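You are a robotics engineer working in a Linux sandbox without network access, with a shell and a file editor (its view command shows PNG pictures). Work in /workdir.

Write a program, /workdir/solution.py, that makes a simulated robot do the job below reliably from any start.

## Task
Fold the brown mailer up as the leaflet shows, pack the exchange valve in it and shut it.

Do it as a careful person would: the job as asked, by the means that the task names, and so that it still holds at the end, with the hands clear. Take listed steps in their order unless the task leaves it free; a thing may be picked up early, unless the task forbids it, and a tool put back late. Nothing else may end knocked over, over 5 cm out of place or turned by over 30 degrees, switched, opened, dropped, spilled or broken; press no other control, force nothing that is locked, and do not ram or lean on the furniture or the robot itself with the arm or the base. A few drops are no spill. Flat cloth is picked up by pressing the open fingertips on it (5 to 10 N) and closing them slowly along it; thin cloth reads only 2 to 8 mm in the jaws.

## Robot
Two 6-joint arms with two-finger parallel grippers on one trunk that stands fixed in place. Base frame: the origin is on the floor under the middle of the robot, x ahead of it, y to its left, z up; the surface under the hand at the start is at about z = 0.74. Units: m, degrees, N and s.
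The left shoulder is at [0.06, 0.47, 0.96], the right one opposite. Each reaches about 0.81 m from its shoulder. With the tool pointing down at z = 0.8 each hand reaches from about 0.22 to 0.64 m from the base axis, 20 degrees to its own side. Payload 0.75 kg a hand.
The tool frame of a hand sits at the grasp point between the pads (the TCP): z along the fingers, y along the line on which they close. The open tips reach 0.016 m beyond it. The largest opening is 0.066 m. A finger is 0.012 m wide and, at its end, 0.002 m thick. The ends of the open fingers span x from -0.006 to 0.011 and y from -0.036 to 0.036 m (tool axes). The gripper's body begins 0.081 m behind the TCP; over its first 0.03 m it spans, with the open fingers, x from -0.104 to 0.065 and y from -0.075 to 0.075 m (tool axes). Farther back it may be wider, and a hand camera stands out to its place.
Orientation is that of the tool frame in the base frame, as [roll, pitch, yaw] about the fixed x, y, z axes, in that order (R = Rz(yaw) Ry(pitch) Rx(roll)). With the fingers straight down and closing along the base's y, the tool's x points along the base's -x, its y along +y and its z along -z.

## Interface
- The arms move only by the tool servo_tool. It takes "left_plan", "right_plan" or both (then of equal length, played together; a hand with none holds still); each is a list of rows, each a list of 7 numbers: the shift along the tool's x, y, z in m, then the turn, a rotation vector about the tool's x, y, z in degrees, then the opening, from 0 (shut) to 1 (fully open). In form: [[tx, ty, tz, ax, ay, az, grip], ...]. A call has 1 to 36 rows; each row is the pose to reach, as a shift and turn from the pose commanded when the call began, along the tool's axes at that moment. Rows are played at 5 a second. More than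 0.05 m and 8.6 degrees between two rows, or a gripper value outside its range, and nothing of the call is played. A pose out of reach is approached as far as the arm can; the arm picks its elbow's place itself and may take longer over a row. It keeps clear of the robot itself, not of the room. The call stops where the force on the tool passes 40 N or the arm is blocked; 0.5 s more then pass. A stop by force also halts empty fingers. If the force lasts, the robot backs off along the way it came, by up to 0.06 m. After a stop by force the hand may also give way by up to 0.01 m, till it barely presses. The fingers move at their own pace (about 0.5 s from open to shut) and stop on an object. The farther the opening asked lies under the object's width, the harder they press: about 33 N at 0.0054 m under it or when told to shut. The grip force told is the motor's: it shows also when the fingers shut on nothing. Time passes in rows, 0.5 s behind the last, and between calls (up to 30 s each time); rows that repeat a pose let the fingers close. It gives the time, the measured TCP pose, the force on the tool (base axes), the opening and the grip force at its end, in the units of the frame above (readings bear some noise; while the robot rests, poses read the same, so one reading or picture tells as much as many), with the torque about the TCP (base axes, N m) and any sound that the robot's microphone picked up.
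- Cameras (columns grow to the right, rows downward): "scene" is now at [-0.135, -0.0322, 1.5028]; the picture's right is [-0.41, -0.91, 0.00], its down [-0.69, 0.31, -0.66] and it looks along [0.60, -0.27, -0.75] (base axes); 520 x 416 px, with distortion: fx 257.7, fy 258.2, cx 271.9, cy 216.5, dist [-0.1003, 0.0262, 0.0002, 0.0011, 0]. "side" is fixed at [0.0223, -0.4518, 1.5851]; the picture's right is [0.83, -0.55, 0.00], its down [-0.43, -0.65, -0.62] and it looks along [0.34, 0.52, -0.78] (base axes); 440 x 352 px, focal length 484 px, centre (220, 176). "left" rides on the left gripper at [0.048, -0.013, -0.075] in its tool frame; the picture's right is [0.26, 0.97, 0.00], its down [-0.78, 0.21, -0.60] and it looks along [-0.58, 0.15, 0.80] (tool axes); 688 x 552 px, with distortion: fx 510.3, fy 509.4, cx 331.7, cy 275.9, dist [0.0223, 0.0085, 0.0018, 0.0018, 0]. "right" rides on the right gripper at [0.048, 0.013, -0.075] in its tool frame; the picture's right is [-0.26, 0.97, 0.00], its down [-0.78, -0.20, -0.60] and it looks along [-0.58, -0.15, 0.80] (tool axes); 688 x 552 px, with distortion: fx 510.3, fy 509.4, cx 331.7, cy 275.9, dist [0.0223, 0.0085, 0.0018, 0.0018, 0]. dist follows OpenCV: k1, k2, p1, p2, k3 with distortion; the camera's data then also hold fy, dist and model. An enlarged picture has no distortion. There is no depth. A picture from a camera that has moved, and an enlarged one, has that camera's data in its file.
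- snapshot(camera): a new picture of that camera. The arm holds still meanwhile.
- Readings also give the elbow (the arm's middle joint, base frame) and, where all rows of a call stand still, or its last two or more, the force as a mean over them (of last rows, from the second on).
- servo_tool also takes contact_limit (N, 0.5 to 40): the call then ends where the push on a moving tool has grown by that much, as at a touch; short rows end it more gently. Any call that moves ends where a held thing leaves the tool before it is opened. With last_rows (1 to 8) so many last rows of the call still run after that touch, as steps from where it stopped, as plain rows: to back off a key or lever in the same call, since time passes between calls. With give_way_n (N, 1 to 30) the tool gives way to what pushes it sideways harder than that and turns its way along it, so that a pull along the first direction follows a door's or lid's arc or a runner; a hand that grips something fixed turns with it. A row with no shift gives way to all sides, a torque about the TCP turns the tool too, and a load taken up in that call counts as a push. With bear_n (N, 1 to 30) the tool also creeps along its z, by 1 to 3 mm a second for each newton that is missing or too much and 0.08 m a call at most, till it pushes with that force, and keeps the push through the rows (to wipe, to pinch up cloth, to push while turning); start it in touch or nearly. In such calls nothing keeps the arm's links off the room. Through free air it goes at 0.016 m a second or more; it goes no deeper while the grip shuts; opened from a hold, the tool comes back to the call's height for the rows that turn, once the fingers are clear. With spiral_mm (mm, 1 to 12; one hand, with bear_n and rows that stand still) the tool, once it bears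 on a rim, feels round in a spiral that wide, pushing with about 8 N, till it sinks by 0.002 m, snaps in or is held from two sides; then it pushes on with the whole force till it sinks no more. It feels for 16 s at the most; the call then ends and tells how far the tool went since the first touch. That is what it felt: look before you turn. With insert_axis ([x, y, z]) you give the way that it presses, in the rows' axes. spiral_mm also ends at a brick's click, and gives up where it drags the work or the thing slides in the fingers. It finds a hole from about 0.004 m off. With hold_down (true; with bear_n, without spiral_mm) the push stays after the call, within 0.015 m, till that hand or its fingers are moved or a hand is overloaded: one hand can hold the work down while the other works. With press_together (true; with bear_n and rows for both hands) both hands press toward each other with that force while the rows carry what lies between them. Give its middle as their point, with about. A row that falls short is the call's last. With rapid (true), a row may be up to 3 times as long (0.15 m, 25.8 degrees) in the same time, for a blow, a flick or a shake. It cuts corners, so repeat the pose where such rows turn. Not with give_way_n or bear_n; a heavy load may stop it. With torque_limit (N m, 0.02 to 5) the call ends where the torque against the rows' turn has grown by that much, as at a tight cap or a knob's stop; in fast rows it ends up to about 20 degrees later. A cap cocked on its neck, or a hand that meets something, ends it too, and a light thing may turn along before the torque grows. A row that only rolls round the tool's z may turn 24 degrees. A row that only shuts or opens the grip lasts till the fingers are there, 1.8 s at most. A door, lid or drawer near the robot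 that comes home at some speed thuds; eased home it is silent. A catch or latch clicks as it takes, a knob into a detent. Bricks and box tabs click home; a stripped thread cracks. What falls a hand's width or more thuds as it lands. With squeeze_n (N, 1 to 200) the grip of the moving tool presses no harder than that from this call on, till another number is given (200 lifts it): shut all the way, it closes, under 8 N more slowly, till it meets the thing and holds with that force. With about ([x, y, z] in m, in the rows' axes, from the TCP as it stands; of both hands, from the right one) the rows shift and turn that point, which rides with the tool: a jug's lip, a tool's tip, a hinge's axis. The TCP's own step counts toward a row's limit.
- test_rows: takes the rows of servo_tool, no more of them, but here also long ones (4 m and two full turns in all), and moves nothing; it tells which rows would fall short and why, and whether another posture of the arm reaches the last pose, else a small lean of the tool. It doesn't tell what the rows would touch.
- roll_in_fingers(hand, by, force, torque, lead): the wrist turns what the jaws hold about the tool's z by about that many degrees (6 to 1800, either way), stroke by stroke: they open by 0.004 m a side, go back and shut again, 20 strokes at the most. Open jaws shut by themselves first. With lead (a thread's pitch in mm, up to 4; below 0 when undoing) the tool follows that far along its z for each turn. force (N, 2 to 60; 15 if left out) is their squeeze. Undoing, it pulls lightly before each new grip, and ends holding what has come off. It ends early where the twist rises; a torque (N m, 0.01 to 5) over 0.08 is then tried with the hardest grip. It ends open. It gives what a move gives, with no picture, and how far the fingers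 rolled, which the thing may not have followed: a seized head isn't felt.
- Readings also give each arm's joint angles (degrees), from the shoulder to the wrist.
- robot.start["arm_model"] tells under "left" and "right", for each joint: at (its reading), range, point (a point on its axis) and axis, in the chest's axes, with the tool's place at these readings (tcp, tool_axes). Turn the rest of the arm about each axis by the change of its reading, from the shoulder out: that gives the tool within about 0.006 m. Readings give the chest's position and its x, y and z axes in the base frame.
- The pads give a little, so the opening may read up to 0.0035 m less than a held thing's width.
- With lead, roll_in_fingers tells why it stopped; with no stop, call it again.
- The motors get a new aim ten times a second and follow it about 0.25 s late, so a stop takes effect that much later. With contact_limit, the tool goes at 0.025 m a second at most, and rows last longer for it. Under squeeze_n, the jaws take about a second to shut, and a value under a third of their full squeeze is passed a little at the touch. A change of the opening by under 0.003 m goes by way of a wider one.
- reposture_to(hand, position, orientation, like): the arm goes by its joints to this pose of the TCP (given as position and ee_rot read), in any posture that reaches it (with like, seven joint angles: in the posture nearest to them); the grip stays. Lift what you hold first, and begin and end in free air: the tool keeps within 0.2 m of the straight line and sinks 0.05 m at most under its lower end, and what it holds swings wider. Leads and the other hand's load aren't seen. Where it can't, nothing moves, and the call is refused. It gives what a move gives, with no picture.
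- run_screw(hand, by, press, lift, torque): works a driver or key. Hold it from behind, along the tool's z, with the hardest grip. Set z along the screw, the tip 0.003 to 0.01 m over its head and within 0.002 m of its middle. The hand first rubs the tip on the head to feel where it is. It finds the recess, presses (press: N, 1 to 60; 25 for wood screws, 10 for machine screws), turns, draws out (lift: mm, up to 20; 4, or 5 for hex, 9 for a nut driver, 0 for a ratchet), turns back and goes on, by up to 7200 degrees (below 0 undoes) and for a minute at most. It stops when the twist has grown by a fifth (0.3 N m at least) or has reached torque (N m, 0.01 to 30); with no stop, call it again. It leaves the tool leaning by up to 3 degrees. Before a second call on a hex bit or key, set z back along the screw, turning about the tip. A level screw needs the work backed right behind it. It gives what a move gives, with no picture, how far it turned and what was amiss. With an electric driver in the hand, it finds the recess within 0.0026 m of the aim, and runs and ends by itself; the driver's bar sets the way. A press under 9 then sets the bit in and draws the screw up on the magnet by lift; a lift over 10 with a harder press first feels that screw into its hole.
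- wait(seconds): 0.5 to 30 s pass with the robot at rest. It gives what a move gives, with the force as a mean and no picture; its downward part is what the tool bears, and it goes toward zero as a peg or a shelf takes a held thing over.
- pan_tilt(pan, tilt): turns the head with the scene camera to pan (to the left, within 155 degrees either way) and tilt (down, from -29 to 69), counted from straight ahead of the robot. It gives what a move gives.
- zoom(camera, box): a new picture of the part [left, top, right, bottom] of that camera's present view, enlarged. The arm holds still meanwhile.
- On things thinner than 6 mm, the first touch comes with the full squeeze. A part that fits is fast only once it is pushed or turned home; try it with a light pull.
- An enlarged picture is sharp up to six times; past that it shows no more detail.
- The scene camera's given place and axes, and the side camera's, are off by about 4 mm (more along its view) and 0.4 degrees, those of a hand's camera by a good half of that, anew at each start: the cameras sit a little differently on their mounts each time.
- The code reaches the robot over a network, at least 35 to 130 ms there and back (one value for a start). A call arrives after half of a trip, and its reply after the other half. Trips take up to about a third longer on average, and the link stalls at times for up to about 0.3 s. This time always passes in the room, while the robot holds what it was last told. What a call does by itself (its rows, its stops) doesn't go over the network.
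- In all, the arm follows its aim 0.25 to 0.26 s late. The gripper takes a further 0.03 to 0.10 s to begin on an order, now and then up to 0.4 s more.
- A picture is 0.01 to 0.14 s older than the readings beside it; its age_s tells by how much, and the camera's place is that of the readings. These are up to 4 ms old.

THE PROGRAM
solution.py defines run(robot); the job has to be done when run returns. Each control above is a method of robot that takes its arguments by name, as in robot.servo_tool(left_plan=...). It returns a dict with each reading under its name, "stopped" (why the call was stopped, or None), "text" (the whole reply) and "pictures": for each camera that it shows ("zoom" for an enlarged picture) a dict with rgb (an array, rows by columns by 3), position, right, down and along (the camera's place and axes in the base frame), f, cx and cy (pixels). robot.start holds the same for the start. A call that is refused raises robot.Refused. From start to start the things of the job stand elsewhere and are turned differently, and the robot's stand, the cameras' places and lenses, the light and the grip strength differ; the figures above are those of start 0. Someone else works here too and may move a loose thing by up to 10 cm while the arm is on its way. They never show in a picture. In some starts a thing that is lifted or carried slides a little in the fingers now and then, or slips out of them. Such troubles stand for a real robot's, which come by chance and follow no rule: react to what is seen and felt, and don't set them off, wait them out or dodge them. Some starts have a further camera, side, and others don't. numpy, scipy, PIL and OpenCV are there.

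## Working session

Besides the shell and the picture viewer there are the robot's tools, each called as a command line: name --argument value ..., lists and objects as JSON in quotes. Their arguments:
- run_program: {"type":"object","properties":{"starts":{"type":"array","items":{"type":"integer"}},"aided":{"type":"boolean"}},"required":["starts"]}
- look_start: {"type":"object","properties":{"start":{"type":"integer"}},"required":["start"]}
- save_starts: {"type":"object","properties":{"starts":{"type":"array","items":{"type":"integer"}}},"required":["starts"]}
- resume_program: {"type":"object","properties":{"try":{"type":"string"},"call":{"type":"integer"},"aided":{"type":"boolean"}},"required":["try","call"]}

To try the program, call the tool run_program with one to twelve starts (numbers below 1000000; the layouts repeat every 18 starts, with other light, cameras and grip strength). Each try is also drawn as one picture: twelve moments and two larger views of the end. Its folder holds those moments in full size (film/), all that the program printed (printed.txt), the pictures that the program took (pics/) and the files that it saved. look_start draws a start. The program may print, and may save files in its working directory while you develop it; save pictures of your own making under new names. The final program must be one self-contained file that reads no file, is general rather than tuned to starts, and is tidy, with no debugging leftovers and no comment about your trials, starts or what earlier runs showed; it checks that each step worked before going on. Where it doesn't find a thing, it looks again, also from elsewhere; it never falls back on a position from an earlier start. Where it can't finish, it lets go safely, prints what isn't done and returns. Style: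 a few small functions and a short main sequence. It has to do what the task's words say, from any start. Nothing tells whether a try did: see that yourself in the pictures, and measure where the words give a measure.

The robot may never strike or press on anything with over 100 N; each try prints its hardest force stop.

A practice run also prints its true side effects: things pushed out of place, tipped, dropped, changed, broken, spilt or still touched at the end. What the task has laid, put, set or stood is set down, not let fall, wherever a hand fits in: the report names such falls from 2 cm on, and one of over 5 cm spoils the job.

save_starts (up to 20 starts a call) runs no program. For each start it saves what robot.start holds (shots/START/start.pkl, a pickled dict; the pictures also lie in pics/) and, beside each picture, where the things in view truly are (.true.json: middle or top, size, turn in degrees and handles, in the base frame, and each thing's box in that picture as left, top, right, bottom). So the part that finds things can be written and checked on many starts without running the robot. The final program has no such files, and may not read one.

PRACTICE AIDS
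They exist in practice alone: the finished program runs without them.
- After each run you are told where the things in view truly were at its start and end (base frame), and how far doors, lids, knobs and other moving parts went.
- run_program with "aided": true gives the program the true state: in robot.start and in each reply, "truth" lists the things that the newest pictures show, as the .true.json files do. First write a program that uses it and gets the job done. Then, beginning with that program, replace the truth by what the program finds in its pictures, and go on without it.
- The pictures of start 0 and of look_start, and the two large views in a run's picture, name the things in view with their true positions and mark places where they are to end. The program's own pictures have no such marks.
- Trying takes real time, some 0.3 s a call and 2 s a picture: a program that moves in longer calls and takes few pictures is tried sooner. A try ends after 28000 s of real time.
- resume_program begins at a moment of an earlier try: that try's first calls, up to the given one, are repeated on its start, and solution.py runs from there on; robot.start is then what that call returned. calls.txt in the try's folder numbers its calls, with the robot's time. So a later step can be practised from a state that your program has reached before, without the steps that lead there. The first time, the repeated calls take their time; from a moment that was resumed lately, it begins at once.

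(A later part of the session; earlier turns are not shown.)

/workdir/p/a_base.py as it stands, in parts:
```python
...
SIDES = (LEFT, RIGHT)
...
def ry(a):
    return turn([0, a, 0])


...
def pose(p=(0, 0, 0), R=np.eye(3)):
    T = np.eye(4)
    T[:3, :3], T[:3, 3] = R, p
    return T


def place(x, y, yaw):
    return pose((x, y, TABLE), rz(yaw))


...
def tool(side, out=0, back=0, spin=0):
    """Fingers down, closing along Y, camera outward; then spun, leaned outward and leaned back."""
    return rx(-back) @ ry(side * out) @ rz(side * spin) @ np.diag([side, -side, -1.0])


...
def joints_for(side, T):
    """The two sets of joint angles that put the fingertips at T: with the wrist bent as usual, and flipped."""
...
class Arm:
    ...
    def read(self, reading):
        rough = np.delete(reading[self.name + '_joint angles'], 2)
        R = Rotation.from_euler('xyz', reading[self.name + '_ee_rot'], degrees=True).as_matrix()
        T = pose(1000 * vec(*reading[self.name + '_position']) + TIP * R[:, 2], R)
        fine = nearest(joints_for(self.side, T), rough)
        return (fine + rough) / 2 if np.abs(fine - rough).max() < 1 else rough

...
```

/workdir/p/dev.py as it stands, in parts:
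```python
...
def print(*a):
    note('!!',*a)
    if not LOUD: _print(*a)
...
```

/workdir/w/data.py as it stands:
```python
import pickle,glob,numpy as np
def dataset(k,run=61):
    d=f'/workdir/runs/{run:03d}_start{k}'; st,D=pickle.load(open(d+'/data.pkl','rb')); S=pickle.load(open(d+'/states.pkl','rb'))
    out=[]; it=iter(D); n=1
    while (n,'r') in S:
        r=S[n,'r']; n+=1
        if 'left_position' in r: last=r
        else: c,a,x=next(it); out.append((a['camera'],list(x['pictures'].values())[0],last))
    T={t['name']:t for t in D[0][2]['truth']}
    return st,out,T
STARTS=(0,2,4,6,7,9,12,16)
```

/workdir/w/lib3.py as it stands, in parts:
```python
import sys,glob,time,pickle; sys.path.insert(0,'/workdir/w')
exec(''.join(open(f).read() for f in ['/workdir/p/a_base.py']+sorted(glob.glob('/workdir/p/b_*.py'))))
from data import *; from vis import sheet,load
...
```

```bash
cd /workdir && for s in 14 0; do echo == $s; cut -c1-210 runs/063_start$s/log.txt | head -110; done
```

```text
== 14
start [297.5, -48.2, -99.5] true [300.0, -49.0, -99.2]
28 LOOK [300,-49,-99] q1.00 {} off[-0.0,0.1,-0.0] 
calibrated -1 q0.99 off[0.3, 0.2, 0.4, -0.9, 0.5, -2.2] shift[1.6, 1.1, 3.3]
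51 LOOK [300,-49,-99] q1.00 {} off[-0.0,0.0,-0.0] 
calibrated 1 q0.99 off[0.2, -0.2, -0.1, -1.1, 0.7, 2.6] shift[-1.4, 2.3, -2.0]
valve again q0.42 moved 14.0
60 grip off[-0.0,0.0,-0.0]  |r err[0,-1,-2] F[1,-1,2] w34.6
   [61 servo_tool exchange valve moved [0.497, -0.264, 0.763]>[0.577, -0.291, 0.763] yaw -90.0 tilt 1]
61 set off[-0.0,0.0,-0.0]  |r err[2,-1,-2] F[1,-3,3] w34.6
done: set the valve aside
65 LOOK [300,-49,-99] q1.00 {} off[-0.1,-0.0,-0.0] 
   [69 servo_tool brown mailer moved [0.301, -0.05, 0.741]>[0.31, -0.008, 0.742] yaw -90.0 tilt 0]
71 LOOK [309,-7,-90] q1.00 {} off[0.0,0.0,-0.2] 
done: slide the blank into reach
76 push 2.3 off[0.0,1.0,0.0]  |l err[1,2,1] F[-10,-2,8] w40.9 |r err[0,0,-1] F[12,-4,20] w0.0
77 pried off[-1.0,1.0,-0.2]  |l err[22,-20,-3] F[-2,0,-2] w40.0 |r err[-2,0,-1] F[7,0,15] w0.0
82 LOOK [309,-6,-90] q1.00 {} off[0.3,-0.1,-0.2] 
87 push 2.5 off[-0.7,1.9,0.0]  |l err[0,0,1] F[-16,-7,11] w41.1 |r err[-1,2,0] F[10,-2,17] w0.0
88 pried off[-0.7,1.9,-0.2] Lw=34 |l err[-1,2,-1] F[-6,2,0] w40.9 |r err[-1,2,0] F[9,-3,17] w0.0
93 LOOK [310,-5,-90] q1.00 {} off[0.3,0.1,-0.2] Lw=12
done: lift a wing
97 pinch off[-0.7,1.1,0.0] Lw=34 |l err[0,-3,-1] F[-3,-5,4] w2.1 |r err[-1,2,-1] F[5,-1,18] w0.0
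98 80 off[-1.7,1.1,0.2] back=79 lid=3 Lw=2 |l err[0,-1,-2] F[3,4,-7] w2.1 |r err[-1,2,0] F[1,0,17] w0.0
   [99 servo_tool brown mailer moved [0.311, -0.003, 0.741]>[0.406, 0.005, 0.741] yaw -93.0 tilt 0]
99 slid off[-5.4,-16.3,-3.4] back=73 lid=6 Lw=4 |l err[0,-3,-4] F[-1,-3,1] w2.1 |r err[-4,-6,0] F[1,-4,8] w0.0
102 over off[0.6,-12.3,-3.2] back=139 lid=14 Lbe=-3 Lw=-13 |l err[-1,4,7] F[-2,0,8] w2.4
105 off off[2.6,-5.3,-1.8] back~84 lid~1 Lw=2 Rbe=-2 |l err[1,3,0] F[0,3,-2] w40.2
106 LOOK [417,-3,-92] q0.98 {} off[0.5,-0.2,-0.2] 
done: fold the back wall up
   [109 servo_tool brown mailer moved [0.417, -0.004, 0.742]>[0.422, -0.004, 0.762] yaw -92.0 tilt 20]
109 tipped off[1.4,4.8,-0.6] tilt20 back=71 Lw=5 |l err[1,-1,0] F[-1,-6,2] w2.1
111 both off[1.4,3.8,-0.4] tilt18 front=12 back=69 |l err[0,0,0] F[0,-3,2] w2.1 |r err[1,0,4] F[4,-1,3] w2.8
   [112 servo_tool brown mailer moved [0.421, -0.004, 0.76]>[0.419, -0.001, 0.741] yaw -91.0 tilt 0]
117 LOOK [418,-2,-92] q0.98 {front~-44 back~-4} off[0.4,1.0,-0.2] front~105 back~83 lid~-1 Lw=2
done: lift the front wall
122 over off[0.4,1.0,-0.2] front=136 |l err[3,-5,1] F[-6,-7,6] w26.1 |r err[-1,1,0] F[3,-3,15] w0.0
126 LOOK [419,-2,-93] q0.99 {} off[0.9,1.2,-0.3] front~82
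done: fold the front wall up
130 back off[0.9,1.2,-0.1] back=85 Lbe=137 |l err[-2,3,1] F[-4,-2,3] w0.0
134 front off[0.7,6.2,-1.6] front=72 back=79 Lfe=150 Lbe=80 |l err[1,0,0] F[-1,1,1] w0.0
138 LOOK [424,-2,-94] q0.97 {Lbe-4 Lw+4} off[0.9,0.8,-0.3] Lfe=89
done: fold the left ears in
142 back off[1.8,1.9,-0.3] back=83 Rbe=138 |r err[1,2,1] F[4,-2,2] w0.0
146 front off[1.7,2.9,-0.3] back=78 Rfe=150 Rbe=80 |r err[0,-2,-1] F[4,-2,1] w0.0
150 LOOK [426,-3,-94] q0.97 {Lbe-4 Lw+4 Rfe-5} off[0.3,0.5,-0.2] Rfe=88
done: fold the right ears in
152 held off[0.3,0.5,-0.2]  |r err[1,1,-1] F[2,-2,21] w0.0
155 squared off[0.3,0.5,-0.2] front=83 back=85 lid=1 |r err[1,1,-1] F[3,-1,26] w0.0
158 push 2.0 off[0.3,0.5,-0.2] Lo=3 Lt=3 Li=2 |l err[12,-5,1] F[-8,-3,10] w40.1 |r err[0,1,-1] F[11,-2,23] w0.0
159 pried off[-0.7,0.4,-0.2] Lo=18 Lt=9 Li=8 |l err[9,-12,-8] F[-2,-1,-3] w39.9 |r err[0,1,-1] F[9,-2,25] w0.0
161 free off[-0.7,0.4,-0.2] Lo=3 Lt=0 Li=0
162 outer up off[0.2,2.5,-1.3] Lt=5 Li=15 |l err[0,-1,-1] F[-2,-3,0] w0.0
163 arc o3 t6 i15 tab x217.0 z30.0 f90 b84 ears 88 79 w0.0 tips[-81, -33, 53] F[0, -2, 9] off[0.2, 2.5, -1.3] 
165 bar o3 t6 i15 tab x217.0 z30.0 f92 b84 ears 87 79 w0.0 tips[-81, -31, 52] F[-4, -1, 24] off[0.2, 2.5, -1.1] 
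166 off off[0.2,2.5,-1.1] Lfe=87 |l err[-1,1,1] F[1,3,-2] w0.0
167 up off[0.2,2.5,-1.1]  |l err[-2,0,-1] F[-2,-3,2] w65.0
168 pinch o3 t6 i15 tab x217.0 z30.0 f82 b84 ears 88 79 w2.0 tips[-98, -36, 19] F[6, 4, 0] off[0.2, 2.5, -1.1] 
169 slid o3 t6 i15 tab x217.0 z30.0 f92 b84 ears 88 79 w2.3 tips[-98, -33, 13] F[-1, 1, 20] off[-0.8, 2.4, -1.1] 
170 open o3 t6 i15 tab x217.0 z30.0 f83 b84 ears 88 79 w20.1 tips[-99, -35, 11] F[-1, 0, 2] off[-0.8, 2.4, -1.1] 
171 pressed o0 t6 i15 tab x218.2 z24.1 f92 b84 ears 74 79 w0.1 tips[-101, -9, 46] F[2, 7, 17] off[-0.8, 2.4, -1.1] 
172 off o3 t6 i15 tab x217.2 z29.1 f83 b84 ears 76 79 w0.1 tips[-290, -14, 200] F[1, 3, -1] off[-0.8, 2.4, -1.1] UNSEEN
174 LOOK [428,-2,-95] q0.90 {Lbe+19 Lo+82 Lt+85 Li+95 Rfe-5} off[0.5,-0.3,-0.1] Lfe=76
VISION FAIL, truth used
176 held off[0.0,0.0,-0.0]  |r err[0,-2,-2] F[7,-4,25] w0.0
179 squared off[0.0,0.0,-0.2]  |r err[0,-2,-2] F[6,-3,27] w0.0
182 push 2.5 off[-2.1,0.8,-0.2]  |l err[21,-10,1] F[-1,-3,2] w39.9 |r err[-2,-2,-1] F[8,-1,25] w0.0
183 pried off[-2.1,0.8,-0.2] Lo=13 Lt=12 Li=23 |l err[8,-13,-10] F[-2,-2,-2] w40.1 |r err[-2,-2,-1] F[7,-1,23] w0.0
185 free off[-2.1,0.8,-0.2] Lo=4 Lt=8 Li=17
186 outer up off[-2.1,0.8,-0.3] front=79 back=81 Lfe=88 Lbe=88 Lo=83 Lt=17 Li=31 |l err[-3,0,1] F[-2,-2,2] w0.0
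187 arc o78 t22 i91 tab x51.2 z54.2 f81 b80 ears 105 87 w0.0 tips[-72, -38, 61] F[1, -4, 14] off[-2.1, 0.8, -0.2] 
189 bar o82 t21 i94 tab x48.3 z48.1 f86 b80 ears 111 88 w0.0 tips[-69, -38, 57] F[1, 0, 25] off[-2.1, 0.8, -0.3] 
190 off off[-2.1,0.8,-0.1] front=83 Lbe=80 Lo=41 Lt=10 Li=55 |l err[1,0,1] F[1,4,-2] w0.0
191 up off[-2.1,0.8,-0.2] back=79 Lbe=87 Lo=79 Lt=16 Li=81 |l err[-2,0,-1] F[-3,-3,2] w64.6
192 pinch o90 t50 i123 tab x86.2 z4.9 f83 b81 ears 90 90 w12.1 tips[-97, -37, 26] F[2, -1, 1] off[-2.1, 0.8, 0.1] 
193 slid o90 t60 i120 tab x92.1 z3.6 f83 b82 ears 90 90 w8.6 tips[-99, -37, 12] F[1, 1, 20] off[-2.1, 0.8, 0.1] 
194 open o90 t55 i118 tab x85.5 z4.5 f83 b82 ears 90 90 w20.0 tips[-98, -38, 11] F[2, 1, 1] off[-2.1, 0.8, -0.1] 
195 pressed o51 t28 i91 tab x77.7 z63.7 f83 b83 ears 89 85 w0.1 tips[-86, -13, 65] F[3, 0, 26] off[-2.1, 0.8, -0.2] 
196 off o50 t29 i71 tab x86.1 z82.1 f83 b84 ears 89 81 w0.1 tips[-292, -13, 198] F[0, 4, -1] off[-2.1, 0.8, 0.0] 
198 LOOK [429,1,-95] q0.92 {Lbe+18 Lo+43 Lt+77 Li+13} off[0.3,0.7,-0.6] back~84 Lbe=81 Lo=50 Lt=29 Li=71
VISION FAIL, truth used
200 held off[0.0,0.0,-0.0]  |r err[0,-2,-1] F[6,-4,26] w0.0
   [203 stop: stopped in row 8 (right hand): the force on the tool passed its limit at 40 N (the readings are from after the]
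!! roll the left wall into its slots: a move was stopped (stopped in row 8 (right hand): the force on the tool passed its limit at 40 N (the readings are from after the stop); the commanded pose is now the meas
208 LOOK [432,0,-97] q0.94 {} off[0.8,-0.3,-0.4] 
!! Not finished: could not roll the left wall into its slots
== 0
start [285.4, -1.6, -65.8] true [287.0, -5.0, -66.2]
28 LOOK [287,-5,-66] q1.00 {} off[0.1,0.1,0.0] 
calibrated -1 q1.00 off[0.4, -0.3, -0.1, -2.1, 0.6, -1.0] shift[-2.7, -0.8, -1.6]
51 LOOK [287,-5,-66] q1.00 {} off[0.0,0.0,0.0] 
calibrated 1 q0.99 off[0.2, 0.0, 0.1, 0.4, -0.1, -2.2] shift[1.9, 1.8, 1.6]
valve again q0.34 moved 29.3
60 grip off[0.0,0.0,0.0]  |r err[0,1,-1] F[1,1,3] w34.5
   [61 servo_tool exchange valve moved [0.434, -0.264, 0.763]>[0.573, -0.299, 0.763] yaw -91.0 tilt 0]
61 set off[0.0,0.0,0.0]  |r err[2,-4,-2] F[-1,-5,4] w34.6
done: set the valve aside
65 LOOK [287,-5,-66] q1.00 {} off[0.0,0.1,0.0] 
   [69 servo_tool brown mailer moved [0.287, -0.004, 0.741]>[0.306, -0.007, 0.742] yaw -87.0 tilt 0]
71 LOOK [306,-6,-87] q1.00 {} off[-0.7,-0.3,0.2] 
77 LOOK [308,-5,-89] q1.00 {} off[0.2,-0.1,0.2] 
done: slide the blank into reach
82 push 2.2 off[-0.8,-0.0,0.2]  |l err[1,0,0] F[-12,-2,7] w41.1 |r err[-1,0,-1] F[9,-5,20] w0.1
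83 pried off[-0.8,-0.0,0.2]  |l err[21,-18,-2] F[-1,-2,-3] w40.1 |r err[-2,1,-1] F[9,-2,18] w0.1
88 LOOK [308,-4,-89] q1.00 {} off[0.1,-0.6,0.2] 
93 push 2.1 off[-0.9,-0.6,0.2]  |l err[1,0,0] F[-11,-3,8] w40.9 |r err[-2,-1,-1] F[8,-3,17] w0.1
94 pried off[-0.9,-0.6,0.2]  |l err[21,-19,-2] F[1,0,-2] w40.5 |r err[-2,-1,-1] F[7,-2,16] w0.1
99 LOOK [309,-3,-89] q1.00 {} off[0.2,-0.1,0.1] 
104 push 2.0 off[-0.8,-0.1,0.1]  |l err[1,-1,0] F[-14,-4,9] w41.1 |r err[-1,-1,-1] F[9,-4,18] w0.1
105 pried off[-0.8,-0.1,0.1] Lw=34 |l err[1,1,-1] F[-5,3,-1] w40.9 |r err[-1,-1,-1] F[10,-4,19] w0.1
110 LOOK [310,-2,-89] q1.00 {} off[0.1,-0.2,0.0] Lw=12
done: lift a wing
114 pinch off[-0.9,-0.2,0.3] Lw=35 |l err[1,-2,-1] F[-1,-6,1] w2.1 |r err[0,-1,-1] F[4,-1,18] w0.1
115 80 off[-1.9,0.8,1.6] back=79 lid=3 Lw=0 |l err[0,0,-2] F[3,5,-5] w2.1 |r err[-1,-1,0] F[2,-1,17] w0.1
   [116 servo_tool brown mailer moved [0.311, 0.0, 0.741]>[0.406, 0.003, 0.741] yaw -93.0 tilt 0]
116 slid off[-7.2,-15.7,-2.1] back=73 lid=8 Lw=3 |l err[1,-3,-3] F[-1,-4,1] w2.1 |r err[-3,-6,0] F[3,-3,7] w0.1
119 over off[-1.3,-10.6,-3.6] back=138 lid=14 Lbe=-3 Lw=-14 |l err[0,5,8] F[-3,-1,9] w2.0
122 off off[-3.3,-5.7,-3.2] back~84 lid~1 Lw=2 Rbe=-4 |l err[0,1,0] F[1,3,-2] w39.9
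123 LOOK [416,-1,-94] q0.99 {Lbe+4 Rbe+4} off[-0.0,-0.0,0.2] 
done: fold the back wall up
   [126 servo_tool brown mailer moved [0.416, -0.001, 0.741]>[0.42, -0.001, 0.76] yaw -93.0 tilt 18]
126 tipped off[-0.3,4.0,0.8] tilt18 back=71 Lw=5 |l err[0,-1,1] F[-1,-5,3] w1.8
128 both off[-0.2,3.0,0.2] tilt17 front=15 |l err[0,0,1] F[-1,-4,1] w1.8 |r err[-2,1,2] F[2,1,4] w2.0
   [129 servo_tool brown mailer moved [0.419, -0.001, 0.759]>[0.415, -0.002, 0.742] yaw -93.0 tilt 0]
134 LOOK [415,-5,-94] q0.98 {front~-45 back~-5} off[-0.3,0.0,0.0] front~107 back~84 Lw=2
done: lift the front wall
139 over off[-1.4,1.0,0.0] front=136 back=81 |l err[3,-7,1] F[-6,-8,6] w25.5 |r err[-2,1,0] F[3,-1,15] w0.1
143 LOOK [417,-4,-95] q1.00 {} off[-0.1,0.5,-0.1] front~82
done: fold the front wall up
147 back off[-1.1,0.4,0.1] back=85 Lbe=137 |l err[-1,1,0] F[-3,-2,2] w0.0
151 front off[-0.3,3.5,-0.8] front=73 back=78 Lfe=147 Lbe=79 |l err[0,-2,0] F[-1,0,1] w0.0
155 LOOK [420,-3,-95] q0.96 {Lw+4} off[-0.9,-0.4,0.1] Lfe=87
done: fold the left ears in
159 back off[0.1,-0.3,0.1] back=84 Rbe=138 |r err[1,2,0] F[4,-1,2] w0.1
163 front off[0.0,0.7,0.1] back=76 Rfe=147 Rbe=79 |r err[0,-2,0] F[3,-2,1] w0.1
167 LOOK [421,-4,-95] q0.94 {Rfe-4} off[-0.8,-0.3,0.1] Rfe=86
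done: fold the right ears in
169 held off[-0.8,-0.3,0.1]  |r err[0,-1,-1] F[7,-5,26] w0.1
172 squared off[-1.9,0.6,0.1] front=82 back=85 |r err[-1,-1,-1] F[8,-3,27] w0.1
175 push 2.0 off[-1.9,0.6,0.1] Lo=4 Lt=3 Li=2 |l err[14,-7,1] F[-4,-1,1] w39.9 |r err[-1,-1,-1] F[11,-2,25] w0.1
176 pried off[-2.9,0.5,0.0] Lo=18 Lt=9 Li=8 |l err[11,-13,-7] F[-1,0,-2] w39.7 |r err[-2,-1,-2] F[9,-3,24] w0.1
178 free off[-2.9,0.5,0.3] Lo=3 Lt=0 Li=0
179 outer up off[-2.0,1.6,-0.9] Lt=9 Li=8 |l err[2,-3,-1] F[0,-3,1] w0.1
180 arc o4 t9 i8 tab x218.4 z27.4 f91 b84 ears 84 78 w0.1 tips[-82, -32, 53] F[1, -1, 7] off[-2.0, 1.6, -0.9] 
182 bar o2 t9 i8 tab x219.2 z23.2 f92 b84 ears 83 78 w0.1 tips[-82, -30, 52] F[-3, 1, 24] off[-2.0, 1.6, -0.6] 
183 off off[-2.0,1.6,-0.6] Lfe=84 |l err[0,0,0] F[1,3,-2] w0.1
184 up off[-2.0,1.6,-0.6]  |l err[-1,-3,-2] F[-1,-3,1] w64.5
185 pinch o3 t9 i8 tab x218.8 z25.1 f81 b84 ears 88 78 w2.0 tips[-98, -37, 18] F[7, 5, -3] off[-2.0, 1.6, -1.1] 
186 slid o3 t9 i8 tab x218.8 z25.1 f92 b84 ears 87 78 w2.5 tips[-98, -34, 10] F[2, 2, 17] off[-3.0, 1.5, -1.1] 
187 open o3 t9 i8 tab x218.8 z25.1 f82 b84 ears 87 78 w19.7 tips[-99, -38, 9] F[-1, -1, 1] off[-3.0, 1.5, -1.1] 
188 pressed o0 t9 i8 tab x219.7 z20.0 f92 b84 ears 72 78 w0.0 tips[-104, -9, 45] F[-1, 3, 16] off[-3.0, 1.5, -0.9] 
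189 off o3 t9 i8 tab x218.9 z24.8 f82 b84 ears 78 78 w0.0 tips[-290, -14, 200] F[1, 4, -1] off[-3.0, 1.5, -0.9] UNSEEN
191 LOOK [423,-2,-96] q0.86 {Lbe+24 Lo+82 Lt+93 Li+91} off[-0.5,-0.8,-0.1] Lfe=78
VISION FAIL, truth used
193 held off[0.0,0.0,0.2]  |r err[0,-1,-1] F[7,-3,24] w0.1
196 squared off[-1.1,0.9,0.2]  |r err[0,-1,-2] F[6,-2,24] w0.1
199 push 2.2 off[-1.1,0.9,-0.0]  |l err[22,-10,3] F[-1,-2,1] w40.2 |r err[-1,0,-1] F[9,-3,21] w0.1
200 pried off[-2.1,0.8,0.2] Lo=15 Lt=18 Li=15 |l err[8,-12,-11] F[-2,-1,-3] w40.4 |r err[-2,0,-1] F[8,-2,22] w0.1
202 free off[-2.1,0.8,0.2] Lo=4 Lt=11 Li=10
203 outer up off[-2.1,0.8,0.3] front=79 back=80 Lfe=88 Lbe=88 Lo=84 Lt=24 Li=20 |l err[-1,0,1] F[-2,-2,2] w0.0
204 arc o90 t72 i37 tab x36.0 z43.1 f80 b81 ears 95 94 w0.0 tips[-77, -36, 59] F[-1, -5, 16] off[-2.1, 0.8, 0.2] 
206 bar o92 t77 i31 tab x34.3 z41.4 f82 b82 ears 99 99 w0.0 tips[-75, -35, 58] F[-6, -5, 30] off[-2.1, 0.8, 0.1] 
207 off off[-2.1,0.8,0.2] front=82 back=82 Lbe=81 Lo=52 Lt=43 Li=17 |l err[-1,0,-1] F[1,3,-2] w0.0
208 up off[-2.1,0.8,0.1] back=80 Lbe=87 Lo=81 Lt=66 Li=25 |l err[-1,0,-1] F[-1,-3,2] w64.8
209 pinch o90 t69 i111 tab x92.1 z2.7 f83 b83 ears 90 90 w8.5 tips[-96, -37, 21] F[5, 4, 0] off[-3.1, 0.7, 0.2] 
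210 slid o90 t70 i110 tab x92.2 z2.5 f83 b83 ears 90 90 w8.6 tips[-96, -36, 13] F[0, 0, 22] off[-3.1, 0.7, 0.2] 
211 open o90 t68 i106 tab x85.9 z3.2 f83 b83 ears 90 90 w19.6 tips[-96, -38, 11] F[1, -1, 2] off[-3.1, 0.7, 0.2] 
212 pressed o55 t38 i80 tab x72.0 z62.5 f83 b84 ears 92 88 w0.0 tips[-86, -13, 64] F[3, 2, 27] off[-3.1, 0.7, -0.1] 
213 off o52 t40 i66 tab x78.6 z75.7 f82 b84 ears 87 82 w0.0 tips[-290, -13, 200] F[0, -1, -2] off[-3.1, 0.7, -0.1] 
215 LOOK [425,1,-96] q0.85 {Lfe+12 Lbe+17 Lo+49 Lt+64 Li+20} off[-0.5,-0.4,0.1] back~84 Lbe=82 Lo=52 Lt=40 Li=66
VISION FAIL, truth used
217 held off[0.0,0.0,-0.0]  |r err[1,0,-1] F[6,-3,24] w0.1
220 squared off[-0.1,1.0,-0.5] Lt=44 |r err[0,1,-1] F[7,-2,26] w0.1
223 push 2.2 off[-1.1,0.9,-0.5]  |l err[22,-11,2] F[0,-1,1] w40.2 |r err[0,1,-1] F[11,-3,25] w0.1
224 pried off[-1.1,0.9,-0.5]  |l err[-22,3,-21] F[-2,-4,1] w40.2 |r err[0,1,-1] F[11,-1,23] w0.1
226 free off[-1.1,0.9,-0.5] 
227 outer up off[-1.1,0.9,-0.5]  |l err[3,-2,0] F[-2,-3,1] w0.0
228 arc o68 t44 i73 tab x59.0 z56.9 f86 b86 ears 118 108 w0.0 tips[-71, -38, 61] F[2, -4, 14] off[-1.1, 0.9, -0.7] 
230 bar o72 t42 i76 tab x55.3 z52.4 f92 b90 ears 128 116 w0.0 tips[-67, -38, 57] F[6, 1, 19] off[-1.1, 0.9, -0.5] 
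231 off off[-2.1,0.8,-0.5]  |l err[0,1,0] F[1,4,-2] w0.0
   [232 stop: stopped in row 9 (left hand): the force on the tool passed its limit at 40 N (the readings are from after the ]
!! roll the left wall into its slots: a move was stopped (stopped in row 9 (left hand): the force on the tool passed its limit at 40 N (the readings are from after the stop); the commanded pose is now the measu
237 LOOK [431,-3,-100] q0.86 {Lo+41 Lt+15 Li+108} off[-1.0,-0.9,-0.1] Lfe=86 Lbe=80 Lo=45 Lt=73 Li=-2
VISION FAIL, truth used
!! Not finished: could not roll the left wall into its slots
```

```bash
cd /workdir && grep -h -A1 -E "^[0-9]+ push" runs/063_start*/log.txt | grep -B1 "pried.*Lo=" | cut -c1-90; cat > w/t8.py <<'E'
exec(open('/workdir/p/a_base.py').read())
def scoop(side, lean, back=0): return ry(side * lean) @ tool(side, 0, back, 90)
for yaw,x in ((-90,420),(-97,428)):
  box=place(x,0,yaw)
  for s in SIDES:
    for back in (0,8,16):
        out=[]
        for lean,p in ((45,(135,-30,60)),(38,(95,-30,45)),(20,(85,-30,40)),(8,(95,-30,14)),(0,(95,-30,14)),(-10,(95,-30,14))):
            q=joints_for(s,box@pose((s*p[0],p[1],p[2]),scoop(s,lean,back)))
            out.append('%d:N%s F%s'%(lean,np.round(q[0,3:]).astype(int).tolist(),np.round(q[1,3:]).astype(int).tolist()))
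        print(yaw,s,back,' '.join(out).replace(', ',','))
E
python w/t8.py
```

```text
175 push 2.0 off[-1.9,0.6,0.1] Lo=4 Lt=3 Li=2 |l err[14,-7,1] F[-4,-1,1] w39.9 |r err[-1,-
176 pried off[-2.9,0.5,0.0] Lo=18 Lt=9 Li=8 |l err[11,-13,-7] F[-1,0,-2] w39.7 |r err[-2,-
--
199 push 2.2 off[-1.1,0.9,-0.0]  |l err[22,-10,3] F[-1,-2,1] w40.2 |r err[-1,0,-1] F[9,-3,
200 pried off[-2.1,0.8,0.2] Lo=15 Lt=18 Li=15 |l err[8,-12,-11] F[-2,-1,-3] w40.4 |r err[-
--
185 push 1.9 off[-0.8,-0.4,-0.1] Lo=4 Lt=3 Li=3 |l err[15,-6,2] F[-4,-2,1] w40.6 |r err[0,
186 pried off[-0.8,-0.4,-0.2] Lo=17 Lt=9 Li=8 |l err[12,-12,-9] F[-2,0,-3] w40.8 |r err[0,
--
209 push 1.8 off[-1.1,0.9,0.0]  |l err[24,-11,3] F[-1,-3,1] w39.8 |r err[-1,0,-2] F[8,-1,2
210 pried off[-2.1,0.7,-0.0] Lo=16 Lt=29 Li=8 |l err[5,-11,-14] F[-1,0,-2] w40.2 |r err[-1
--
158 push 2.0 off[0.3,0.5,-0.2] Lo=3 Lt=3 Li=2 |l err[12,-5,1] F[-8,-3,10] w40.1 |r err[0,1
159 pried off[-0.7,0.4,-0.2] Lo=18 Lt=9 Li=8 |l err[9,-12,-8] F[-2,-1,-3] w39.9 |r err[0,1
--
182 push 2.5 off[-2.1,0.8,-0.2]  |l err[21,-10,1] F[-1,-3,2] w39.9 |r err[-2,-2,-1] F[8,-1
183 pried off[-2.1,0.8,-0.2] Lo=13 Lt=12 Li=23 |l err[8,-13,-10] F[-2,-2,-2] w40.1 |r err[
--
159 push 2.1 off[-0.7,0.3,-0.1] Lo=4 Lt=3 Li=2 |l err[14,-3,2] F[-3,-1,1] w40.5 |r err[-1,
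160 pried off[-0.7,0.3,-0.1] Lo=19 Lt=9 Li=8 |l err[14,-12,-8] F[-1,1,-3] w40.4 |r err[-1,
--
181 push 1.7 off[-2.1,0.7,-0.0]  |l err[23,-9,3] F[0,-1,1] w39.5 |r err[-1,1,-1] F[9,0,23]
182 pried off[-2.1,0.7,-0.0] Lo=16 Lt=28 Li=14 |l err[5,-9,-13] F[-2,1,-2] w40.0 |r err[-2
--
182 push 2.6 off[-1.3,2.9,-2.3]  |l err[19,-10,2] F[-1,-3,2] w40.4 |r err[1,1,-1] F[9,-1,2
183 pried off[-2.3,2.8,-2.4] Lbe=81 Lo=54 Lt=67 Li=20 |l err[-22,5,-18] F[-2,-4,3] w40.2 |
--
171 push 1.3 off[-1.6,0.0,0.2] Lo=3 Lt=2 Li=2 |l err[9,-3,1] F[-7,-2,6] w39.9 |r err[-2,-1
172 pried off[-2.6,1.0,0.1] Lo=17 Lt=9 Li=8 |l err[9,-12,-6] F[-2,-1,-3] w40.1 |r err[-3,0
--
195 push 1.8 off[0.0,0.0,0.2]  |l err[20,-13,1] F[-1,-3,3] w39.9 |r err[0,1,-1] F[10,-3,24
196 pried off[-1.0,-0.1,0.2] Lo=14 Lt=17 Li=16 |l err[7,-12,-10] F[-3,-2,-2] w40.2 |r err[
-90 -1 0 45:N[77,39,145] F[-103,-39,-35] 38:N[64,34,164] F[-116,-34,-16] 20:N[23,39,-153] F[-157,-39,27] 8:N[8,47,-139] F[-172,-47,41] 0:N[0,56,-131] F[0,-56,49] -10:N[-7,69,-126] F[173,-69,54]
-90 -1 8 45:N[66,49,153] F[-114,-49,-27] 38:N[57,44,169] F[-123,-44,-11] 20:N[27,50,-157] F[-153,-50,23] 8:N[14,57,-144] F[-166,-57,36] 0:N[6,65,-137] F[-174,-65,43] -10:N[0,78,-130] F[180,-78,50]
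-90 -1 16 45:N[60,58,159] F[-120,-58,-21] 38:N[52,55,173] F[-128,-55,-7] 20:N[29,61,-159] F[-151,-61,21] 8:N[18,67,-148] F[-162,-67,32] 0:N[11,75,-140] F[-169,-75,40] -10:N[5,87,-133] F[-175,-87,47]
-90 1 0 45:N[77,39,145] F[-103,-39,-35] 38:N[64,34,164] F[-116,-34,-16] 20:N[23,39,-153] F[-157,-39,27] 8:N[8,47,-139] F[-172,-47,41] 0:N[0,56,-131] F[0,-56,49] -10:N[-7,69,-126] F[173,-69,54]
-90 1 8 45:N[66,49,153] F[-114,-49,-27] 38:N[57,44,169] F[-123,-44,-11] 20:N[27,50,-157] F[-153,-50,23] 8:N[14,57,-144] F[-166,-57,36] 0:N[6,65,-137] F[-174,-65,43] -10:N[0,78,-130] F[180,-78,50]
-90 1 16 45:N[60,58,159] F[-120,-58,-21] 38:N[52,55,173] F[-128,-55,-7] 20:N[29,61,-159] F[-151,-61,21] 8:N[18,67,-148] F[-162,-67,32] 0:N[11,75,-140] F[-169,-75,40] -10:N[5,87,-133] F[-175,-87,47]
-97 -1 0 45:N[66,47,149] F[-114,-47,-31] 38:N[57,41,164] F[-123,-41,-16] 20:N[24,45,-162] F[-156,-45,18] 8:N[8,50,-148] F[-172,-50,32] 0:N[0,58,-140] F[0,-58,40] -10:N[-8,69,-134] F[172,-69,46]
-97 -1 8 45:N[58,57,156] F[-122,-57,-24] 38:N[51,52,169] F[-129,-52,-11] 20:N[26,56,-164] F[-154,-56,16] 8:N[13,61,-152] F[-167,-61,28] 0:N[5,69,-144] F[-175,-69,36] -10:N[-2,80,-138] F[178,-80,42]
-97 -1 16 45:N[53,67,161] F[-127,-67,-19] 38:N[47,63,172] F[-133,-63,-8] 20:N[27,68,-164] F[-153,-68,16] 8:N[16,73,-154] F[-164,-73,26] 0:N[9,80,-147] F[-171,-80,33] -10:N[2,91,-140] F[-178,-91,40]
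-97 1 0 45:N[87,33,142] F[-93,-33,-38] 38:N[69,27,165] F[-111,-27,-15] 20:N[21,36,-144] F[-159,-36,36] 8:N[6,46,-130] F[-174,-46,50] 0:N[0,56,-124] F[0,-56,56] -10:N[-6,70,-119] F[174,-70,61]
-97 1 8 45:N[74,42,152] F[-106,-42,-28] 38:N[61,38,171] F[-119,-38,-9] 20:N[27,46,-150] F[-153,-46,30] 8:N[14,54,-137] F[-166,-54,43] 0:N[7,64,-130] F[-173,-64,50] -10:N[1,78,-124] F[-179,-78,56]
-97 1 16 45:N[66,52,158] F[-114,-52,-22] 38:N[57,49,175] F[-123,-49,-5] 20:N[31,56,-154] F[-149,-56,26] 8:N[19,64,-142] F[-161,-64,38] 0:N[13,73,-134] F[-167,-73,46] -10:N[7,86,-127] F[-173,-86,53]
```

```bash
cd /workdir && grep -h -E "^[0-9]+ (slid|over|off) .*(back=1[34]|back=7|back~8|front=13)" runs/063_start*/log.txt | grep -v "Lo=" | cut -d' ' -f2- | sort -s -k1,1 | cut -c1-120; ls runs/063_start3/pics | tr '\n' ' '; grep -n -i valve runs/063_start{3,11,1,7,6}/log.txt | cut -c1-200
```

```text
off off[-3.3,-5.7,-3.2] back~84 lid~1 Lw=2 Rbe=-4 |l err[0,1,0] F[1,3,-2] w39.9
off off[4.5,-4.7,-3.5] back~87 lid~0 Lw=2 Rbe=-6 |l err[0,1,0] F[1,2,-2] w40.1
off off[2.6,-5.3,-1.8] back~84 lid~1 Lw=2 Rbe=-2 |l err[1,3,0] F[0,3,-2] w40.2
off off[-0.3,-7.3,-4.7] back~85 lid~1 Lbe=-7 Lw=2 Rbe=-7 |l err[1,-1,1] F[-1,1,-3] w39.6
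off off[-3.1,-2.5,-2.7] back~86 lid~-1 Lbe=-6 Lw=2 Rbe=-6 |l err[0,2,0] F[0,3,-2] w40.6
off off[6.0,-1.7,-0.1] back~85 lid~1 Lbe=0 Lw=1 |l err[2,0,0] F[0,3,-1] w40.1
over off[-1.3,-10.6,-3.6] back=138 lid=14 Lbe=-3 Lw=-14 |l err[0,5,8] F[-3,-1,9] w2.0
over off[-1.4,1.0,0.0] front=136 back=81 |l err[3,-7,1] F[-6,-8,6] w25.5 |r err[-2,1,0] F[3,-1,15] w0.1
over off[1.5,-13.7,-7.1] back=139 lid=14 Lbe=-4 Lw=-10 |l err[-1,6,7] F[-3,-1,10] w2.4
over off[-0.8,1.2,-0.0] front=136 back=81 |l err[4,-6,0] F[-6,-7,6] w25.1 |r err[0,-1,0] F[6,-5,18] w0.0
over off[0.6,-12.3,-3.2] back=139 lid=14 Lbe=-3 Lw=-13 |l err[-1,4,7] F[-2,0,8] w2.4
over off[0.4,1.0,-0.2] front=136 |l err[3,-5,1] F[-6,-7,6] w26.1 |r err[-1,1,0] F[3,-3,15] w0.0
over off[1.7,-11.3,-4.2] back=139 lid=14 Lbe=-4 Lw=-13 |l err[0,5,7] F[-3,-1,10] w2.2
over off[-2.1,1.2,0.1] front=136 back=81 |l err[3,-6,0] F[-6,-8,6] w25.3 |r err[0,2,1] F[5,-4,18] w0.0
over off[-2.1,-9.5,-3.2] back=139 lid=15 Lbe=-3 Lw=-14 |l err[-1,5,7] F[-2,0,9] w1.8
over off[-1.5,1.7,-0.1] front=136 back=82 Rfe=-2 |l err[2,-3,2] F[-6,-7,7] w25.2 |r err[-1,0,0] F[3,-4,16] w0.3
over off[1.0,-16.7,-7.1] back=138 lid=14 Lbe=-3 Lw=-10 |l err[-2,7,6] F[-3,0,8] w2.8
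over off[-1.5,1.0,0.1] front=134 back=81 |l err[3,-8,0] F[-3,-6,4] w25.6 |r err[-2,0,0] F[5,-4,17] w0.0
slid off[-7.2,-15.7,-2.1] back=73 lid=8 Lw=3 |l err[1,-3,-3] F[-1,-4,1] w2.1 |r err[-3,-6,0] F[3,-3,7] w0.1
slid off[-10.5,-20.7,-5.3] back=72 lid=8 Lw=6 |l err[0,-2,-1] F[-2,-4,1] w2.0 |r err[-5,-8,0] F[3,-5,8] w0.0
slid off[-5.4,-16.3,-3.4] back=73 lid=6 Lw=4 |l err[0,-3,-4] F[-1,-3,1] w2.1 |r err[-4,-6,0] F[1,-4,8] w0.0
slid off[-6.3,-18.3,-3.8] back=73 lid=7 Lw=4 |l err[1,-3,-3] F[0,-4,0] w1.8 |r err[-5,-7,0] F[3,-4,9] w0.2
slid off[-8.1,-14.5,-2.7] back=73 lid=7 Lw=3 |l err[1,-1,-4] F[-2,-3,1] w1.8 |r err[-5,-7,0] F[2,-4,7] w0.0
slid off[-9.0,-19.7,-5.1] back=74 lid=6 Lw=6 |l err[1,-2,-3] F[0,-4,0] w2.1 |r err[-5,-9,0] F[1,-4,8] w0.0
000_left.json 000_left.png 000_right.json 000_right.png 000_scene.json 000_scene.png 000_side.json 000_side.png 005_zoom.json 005_zoom.png 006_zoom.json 006_zoom.png 009_left.json 009_left.png 013_left.json 013_left.png 016_left.json 016_left.png 020_left.json 020_left.png 023_left.json 023_left.png 027_left.json 027_left.png 031_left.json 031_left.png 033_zoom.json 033_zoom.png 037_right.json 037_right.png 040_right.json 040_right.png 044_right.json 044_right.png 047_right.json 047_right.png 051_right.json 051_right.png 054_right.json 054_right.png 058_right.json 058_right.png 061_zoom.json 061_zoom.png 062_zoom.json 062_zoom.png 065_zoom.json 065_zoom.png 072_zoom.json 072_zoom.png 073_zoom.json 073_zoom.png 077_zoom.json 077_zoom.png 083_zoom.json 083_zoom.png 084_zoom.json 084_zoom.png 088_zoom.json 088_zoom.png 095_zoom.json 095_zoom.png runs/063_start3/log.txt:6:valve again q0.32 moved 2.7
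runs/063_start3/log.txt:8:   [57 servo_tool exchange valve moved [0.299, -0.204, 0.763]>[0.573, -0.292, 0.763] yaw -91.0 tilt 0]
runs/063_start3/log.txt:10:valve again q0.47 moved 2.0
runs/063_start3/log.txt:11:   [65 servo_tool exchange valve moved [0.573, -0.292, 0.763]>[0.547, -0.292, 0.763] yaw -94.0 tilt 0]
runs/063_start3/log.txt:13:   [66 servo_tool exchange valve moved [0.547, -0.292, 0.763]>[0.571, -0.293, 0.763] yaw -91.0 tilt 0]
runs/063_start3/log.txt:15:valve again q0.47 moved 1.0
runs/063_start3/log.txt:16:   [74 servo_tool exchange valve moved [0.571, -0.293, 0.763]>[0.545, -0.292, 0.763] yaw -95.0 tilt 0]
runs/063_start3/log.txt:18:   [75 servo_tool exchange valve moved [0.545, -0.292, 0.763]>[0.573, -0.294, 0.763] yaw -91.0 tilt 0]
runs/063_start3/log.txt:20:!! Not finished: could not set the valve aside
runs/063_start11/log.txt:6:valve again q0.31 moved 5.0
runs/063_start11/log.txt:8:   [57 servo_tool exchange valve moved [0.441, -0.131, 0.763]>[0.575, -0.297, 0.763] yaw -91.0 tilt 0]
runs/063_start11/log.txt:10:valve again q0.46 moved 2.6
runs/063_start11/log.txt:11:   [65 servo_tool exchange valve moved [0.575, -0.297, 0.763]>[0.548, -0.297, 0.763] yaw -94.0 tilt 0]
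runs/063_start11/log.txt:13:   [66 servo_tool exchange valve moved [0.548, -0.297, 0.763]>[0.574, -0.296, 0.763] yaw -93.0 tilt 1]
runs/063_start11/log.txt:15:valve again q0.47 moved 1.5
runs/063_start11/log.txt:16:   [74 servo_tool exchange valve moved [0.573, -0.296, 0.763]>[0.544, -0.295, 0.763] yaw -97.0 tilt 0]
runs/063_start11/log.txt:18:   [75 servo_tool exchange valve moved [0.544, -0.295, 0.763]>[0.574, -0.295, 0.763] yaw -91.0 tilt 0]
runs/063_start11/log.txt:20:!! Not finished: could not set the valve aside
runs/063_start1/log.txt:6:valve again q0.53 moved 5.8
runs/063_start1/log.txt:8:   [57 servo_tool exchange valve moved [0.385, -0.109, 0.763]>[0.567, -0.241, 0.763] yaw -70.0 tilt 0]
runs/063_start1/log.txt:10:!! set the valve aside: a hand has lost its hold
runs/063_start7/log.txt:6:valve again q0.40 moved 13.8
runs/063_start7/log.txt:8:   [61 servo_tool exchange valve moved [0.424, -0.096, 0.763]>[0.577, -0.267, 0.763] yaw 87.0 tilt 0]
runs/063_start7/log.txt:10:!! set the valve aside: a hand has lost its hold
runs/063_start6/log.txt:6:valve again q0.49 moved 1.0
runs/063_start6/log.txt:8:   [57 servo_tool exchange valve moved [0.417, -0.122, 0.763]>[0.579, -0.292, 0.763] yaw -90.0 tilt 0]
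runs/063_start6/log.txt:10:done: set the valve aside
runs/063_start6/log.txt:132:   [273 servo_tool exchange valve moved [0.579, -0.292, 0.763]>[0.615, -0.253, 0.763] yaw -91.0 tilt 0]
runs/063_start6/log.txt:133:valve again q0.60 moved 52.4
runs/063_start6/log.txt:134:   [275 servo_tool exchange valve moved [0.621, -0.246, 0.763]>[0.632, -0.234, 0.763] yaw -91.0 tilt 0]
runs/063_start6/log.txt:135:valve again q0.53 moved 27.0
runs/063_start6/log.txt:138:   [286 servo_tool exchange valve moved [0.632, -0.234, 0.763]>[0.372, -0.283, 0.84] yaw -98.0 tilt 0]
runs/063_start6/log.txt:140:   [287 servo_tool exchange valve moved [0.372, -0.283, 0.84]>[0.434, -0.012, 0.763] yaw -98.0 tilt 0]
runs/063_start6/log.txt:143:valve again q0.65 moved 0.0
runs/063_start6/log.txt:145:   [298 servo_tool exchange valve moved [0.433, -0.012, 0.763]>[0.277, -0.035, 0.837] yaw -121.0 tilt 0]
runs/063_start6/log.txt:146:!! pack the valve: a place is out of the right arm's reach
runs/063_start6/log.txt:147:   [301 servo_tool exchange valve moved [0.277, -0.034, 0.84]>[0.278, -0.033, 0.763] yaw -121.0 tilt 0]
runs/063_start6/log.txt:149:valve again q0.58 moved 1.0
runs/063_start6/log.txt:151:   [310 servo_tool exchange valve moved [0.278, -0.033, 0.763]>[0.283, -0.043, 0.839] yaw -120.0 tilt 0]
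runs/063_start6/log.txt:152:!! pack the valve: a place is out of the right arm's reach
runs/063_start6/log.txt:153:   [312 servo_tool exchange valve moved [0.283, -0.043, 0.839]>[0.283, -0.043, 0.763] yaw -120.0 tilt 0]
runs/063_start6/log.txt:155:!! Not finished: could not pack the valve
```

```bash
cd /workdir && cat w/lib3.py | head -40; python - <<'E'
import cv2,numpy as np
a=cv2.imread('runs/063_start3/pics/072_zoom.png'); b=cv2.imread('runs/063_start3/pics/077_zoom.png'); print(a.shape)
h,w=a.shape[:2]
cv2.imwrite('w/a.png',np.hstack([a,b]))
E
```

```text
import sys,glob,time,pickle; sys.path.insert(0,'/workdir/w')
exec(''.join(open(f).read() for f in ['/workdir/p/a_base.py']+sorted(glob.glob('/workdir/p/b_*.py'))))
from data import *; from vis import sheet,load
np.set_printoptions(linewidth=200,suppress=True,precision=2)
def xyyaw(T): return vec(T[0,3],T[1,3],np.degrees(np.arctan2(T[1,0],T[0,0])))
def draw(p,view,z=1):
    im=cv2.resize(np.clip(np.dstack([p.layers[...,0],p.layers[...,:2].mean(2),p.layers[...,1]])*180,0,255).astype(np.uint8),None,fx=z,fy=z,interpolation=cv2.INTER_CUBIC); o=Outline(p,*view)
    for u,s in zip(o.at,o.support()): cv2.circle(im,tuple(np.round(((u+.5)*z-.5)*16).astype(int)),20,(0,255,0) if s>0 else (255,0,0) if s<0 else (0,0,255),-1,cv2.LINE_AA,4)
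    return im
(417, 520, 3)
```

View /workdir/w/a.png

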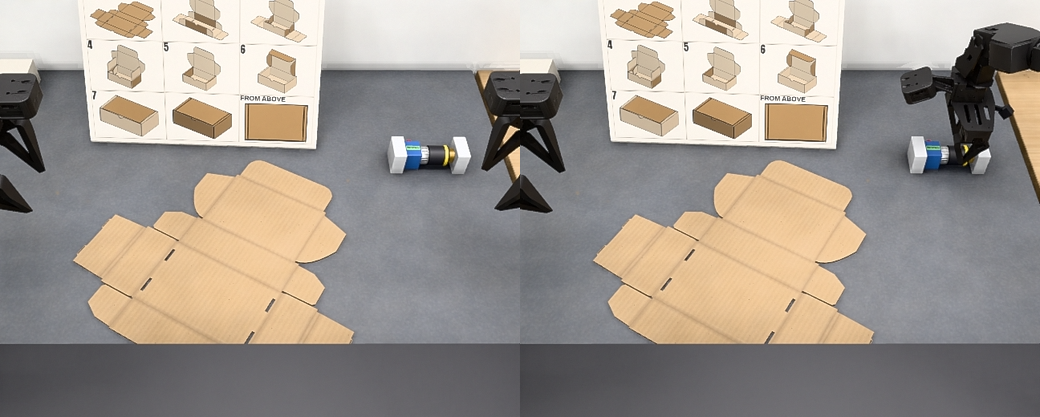

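```bash
cd /workdir && cat w/data.py; grep -n "def load" -A8 w/vis.py; grep -n "def sheet" -A8 w/vis.py; ls shots/0/pics runs/063_start6 ; cat runs/063_start6/pics/005_zoom.json | head -c 600; echo; grep -n valve w/v1*.py | head -20; head -c 1500 runs/063_start6/calls.txt
```

```text
import pickle,glob,numpy as np
def dataset(k,run=61):
    d=f'/workdir/runs/{run:03d}_start{k}'; st,D=pickle.load(open(d+'/data.pkl','rb')); S=pickle.load(open(d+'/states.pkl','rb'))
    out=[]; it=iter(D); n=1
    while (n,'r') in S:
        r=S[n,'r']; n+=1
        if 'left_position' in r: last=r
        else: c,a,x=next(it); out.append((a['camera'],list(x['pictures'].values())[0],last))
    T={t['name']:t for t in D[0][2]['truth']}
    return st,out,T
STARTS=(0,2,4,6,7,9,12,16)
3:def load(p):
4-    c=json.load(open(p.replace('.png','.json')))
5-    c={k:(np.array(v) if isinstance(v,list) else v) for k,v in c.items()}
6-    c['rgb']=np.array(Image.open(p).convert('RGB')); return c
7-def proj(c,P):
8-    d=np.asarray(P,float)-c['position']
9-    z=d@c['along']; x=d@c['right']/z; y=d@c['down']/z
10-    if 'dist' in c:
11-        k1,k2,p1,p2,k3=c['dist']; r=x*x+y*y; g=1+k1*r+k2*r*r
28:def sheet(files,out,cols=3,w=520):
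29-    ims=[Image.open(f).convert('RGB') if isinstance(f,str) else Image.fromarray(f) for f in files]
30-    h=max(int(i.height*w/i.width) for i in ims)
31-    S=Image.new('RGB',(cols*w,h*((len(ims)+cols-1)//cols)))
32-    for k,i in enumerate(ims): S.paste(i.resize((w,int(i.height*w/i.width)),Image.LANCZOS),(k%cols*w,k//cols*h))
33-    S.save(out)
runs/063_start6:
calls.txt
film
film.png
log.txt
looks.pkl
pics
printed.txt
solution.py
states.pkl

shots/0/pics:
000_left.json
000_left.png
000_left.true.json
000_right.json
000_right.png
000_right.true.json
000_scene.json
000_scene.png
000_scene.true.json
000_side.json
000_side.png
000_side.true.json
{"position": [-0.1312, 0.0001, 1.4985], "right": [0.0015, -1.0, 0.0], "down": [-0.788, -0.0012, -0.6157], "along": [0.6157, 0.0009, -0.788], "f": 535.1, "cx": 264.4, "cy": 213.8, "age_s": 0.104}
1 2.2 s reposture_to
2 4.9 s reposture_to
3 6.0 s pan_tilt
4 6.1 s zoom
5 6.3 s zoom
6 8.1 s reposture_to
7 9.3 s wait
8 9.4 s snapshot
9 11.5 s reposture_to
10 12.7 s wait
11 12.8 s snapshot
12 14.7 s reposture_to
13 15.9 s wait
14 16.0 s snapshot
15 17.9 s reposture_to
16 19.1 s wait
17 19.2 s snapshot
18 21.2 s reposture_to
19 22.5 s wait
20 22.5 s snapshot
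21 24.1 s reposture_to
22 25.4 s wait
23 25.4 s snapshot
24 28.6 s reposture_to
25 29.9 s wait
26 29.9 s snapshot
27 33.8 s reposture_to
28 33.8 s zoom
29 35.6 s reposture_to
30 36.9 s wait
31 37.0 s snapshot
32 39.0 s reposture_to
33 40.3 s wait
34 40.4 s snapshot
35 42.2 s reposture_to
36 43.5 s wait
37 43.6 s snapshot
38 45.4 s reposture_to
39 46.7 s wait
40 46.8 s snapshot
41 48.8 s reposture_to
42 50.0 s wait
43 50.1 s snapshot
44 51.7 s reposture_to
45 52.9 s wait
46 53.0 s snapshot
47 56.1 s reposture_to
48 57.4 s wait
49 57.5 s snapshot
50 61.3 s reposture_to
51 61.4 s zoom
52 61.5 s zoom
53 64.0 s reposture_to
54 65.4 s servo_tool
55 65.5 s zoom
56 69.6 s servo_tool
57 74.0 s servo_tool
58 76.4 s servo_tool
59 78.5 s reposture_to
60 78.5 s zoom
61 78.9 s zoom
62 80.6 s reposture_to
63 82.4 s reposture_to
64 86.6 s servo_tool
65 92.2 s servo_tool
66 95.5 s servo_tool
67 95.6 s zoom
68 96.7 s reposture_to
69 97.7 s reposture_to
70 101.5 s servo_tool
71 107.1 s servo_tool
72 110.1 s servo_tool
73 110.2 s zoom
74 111.5 s reposture_to
75 116.3 s servo_tool
76 120.4 s reposture_to
77 124.8 s servo_tool
78 127.2 s ser
```

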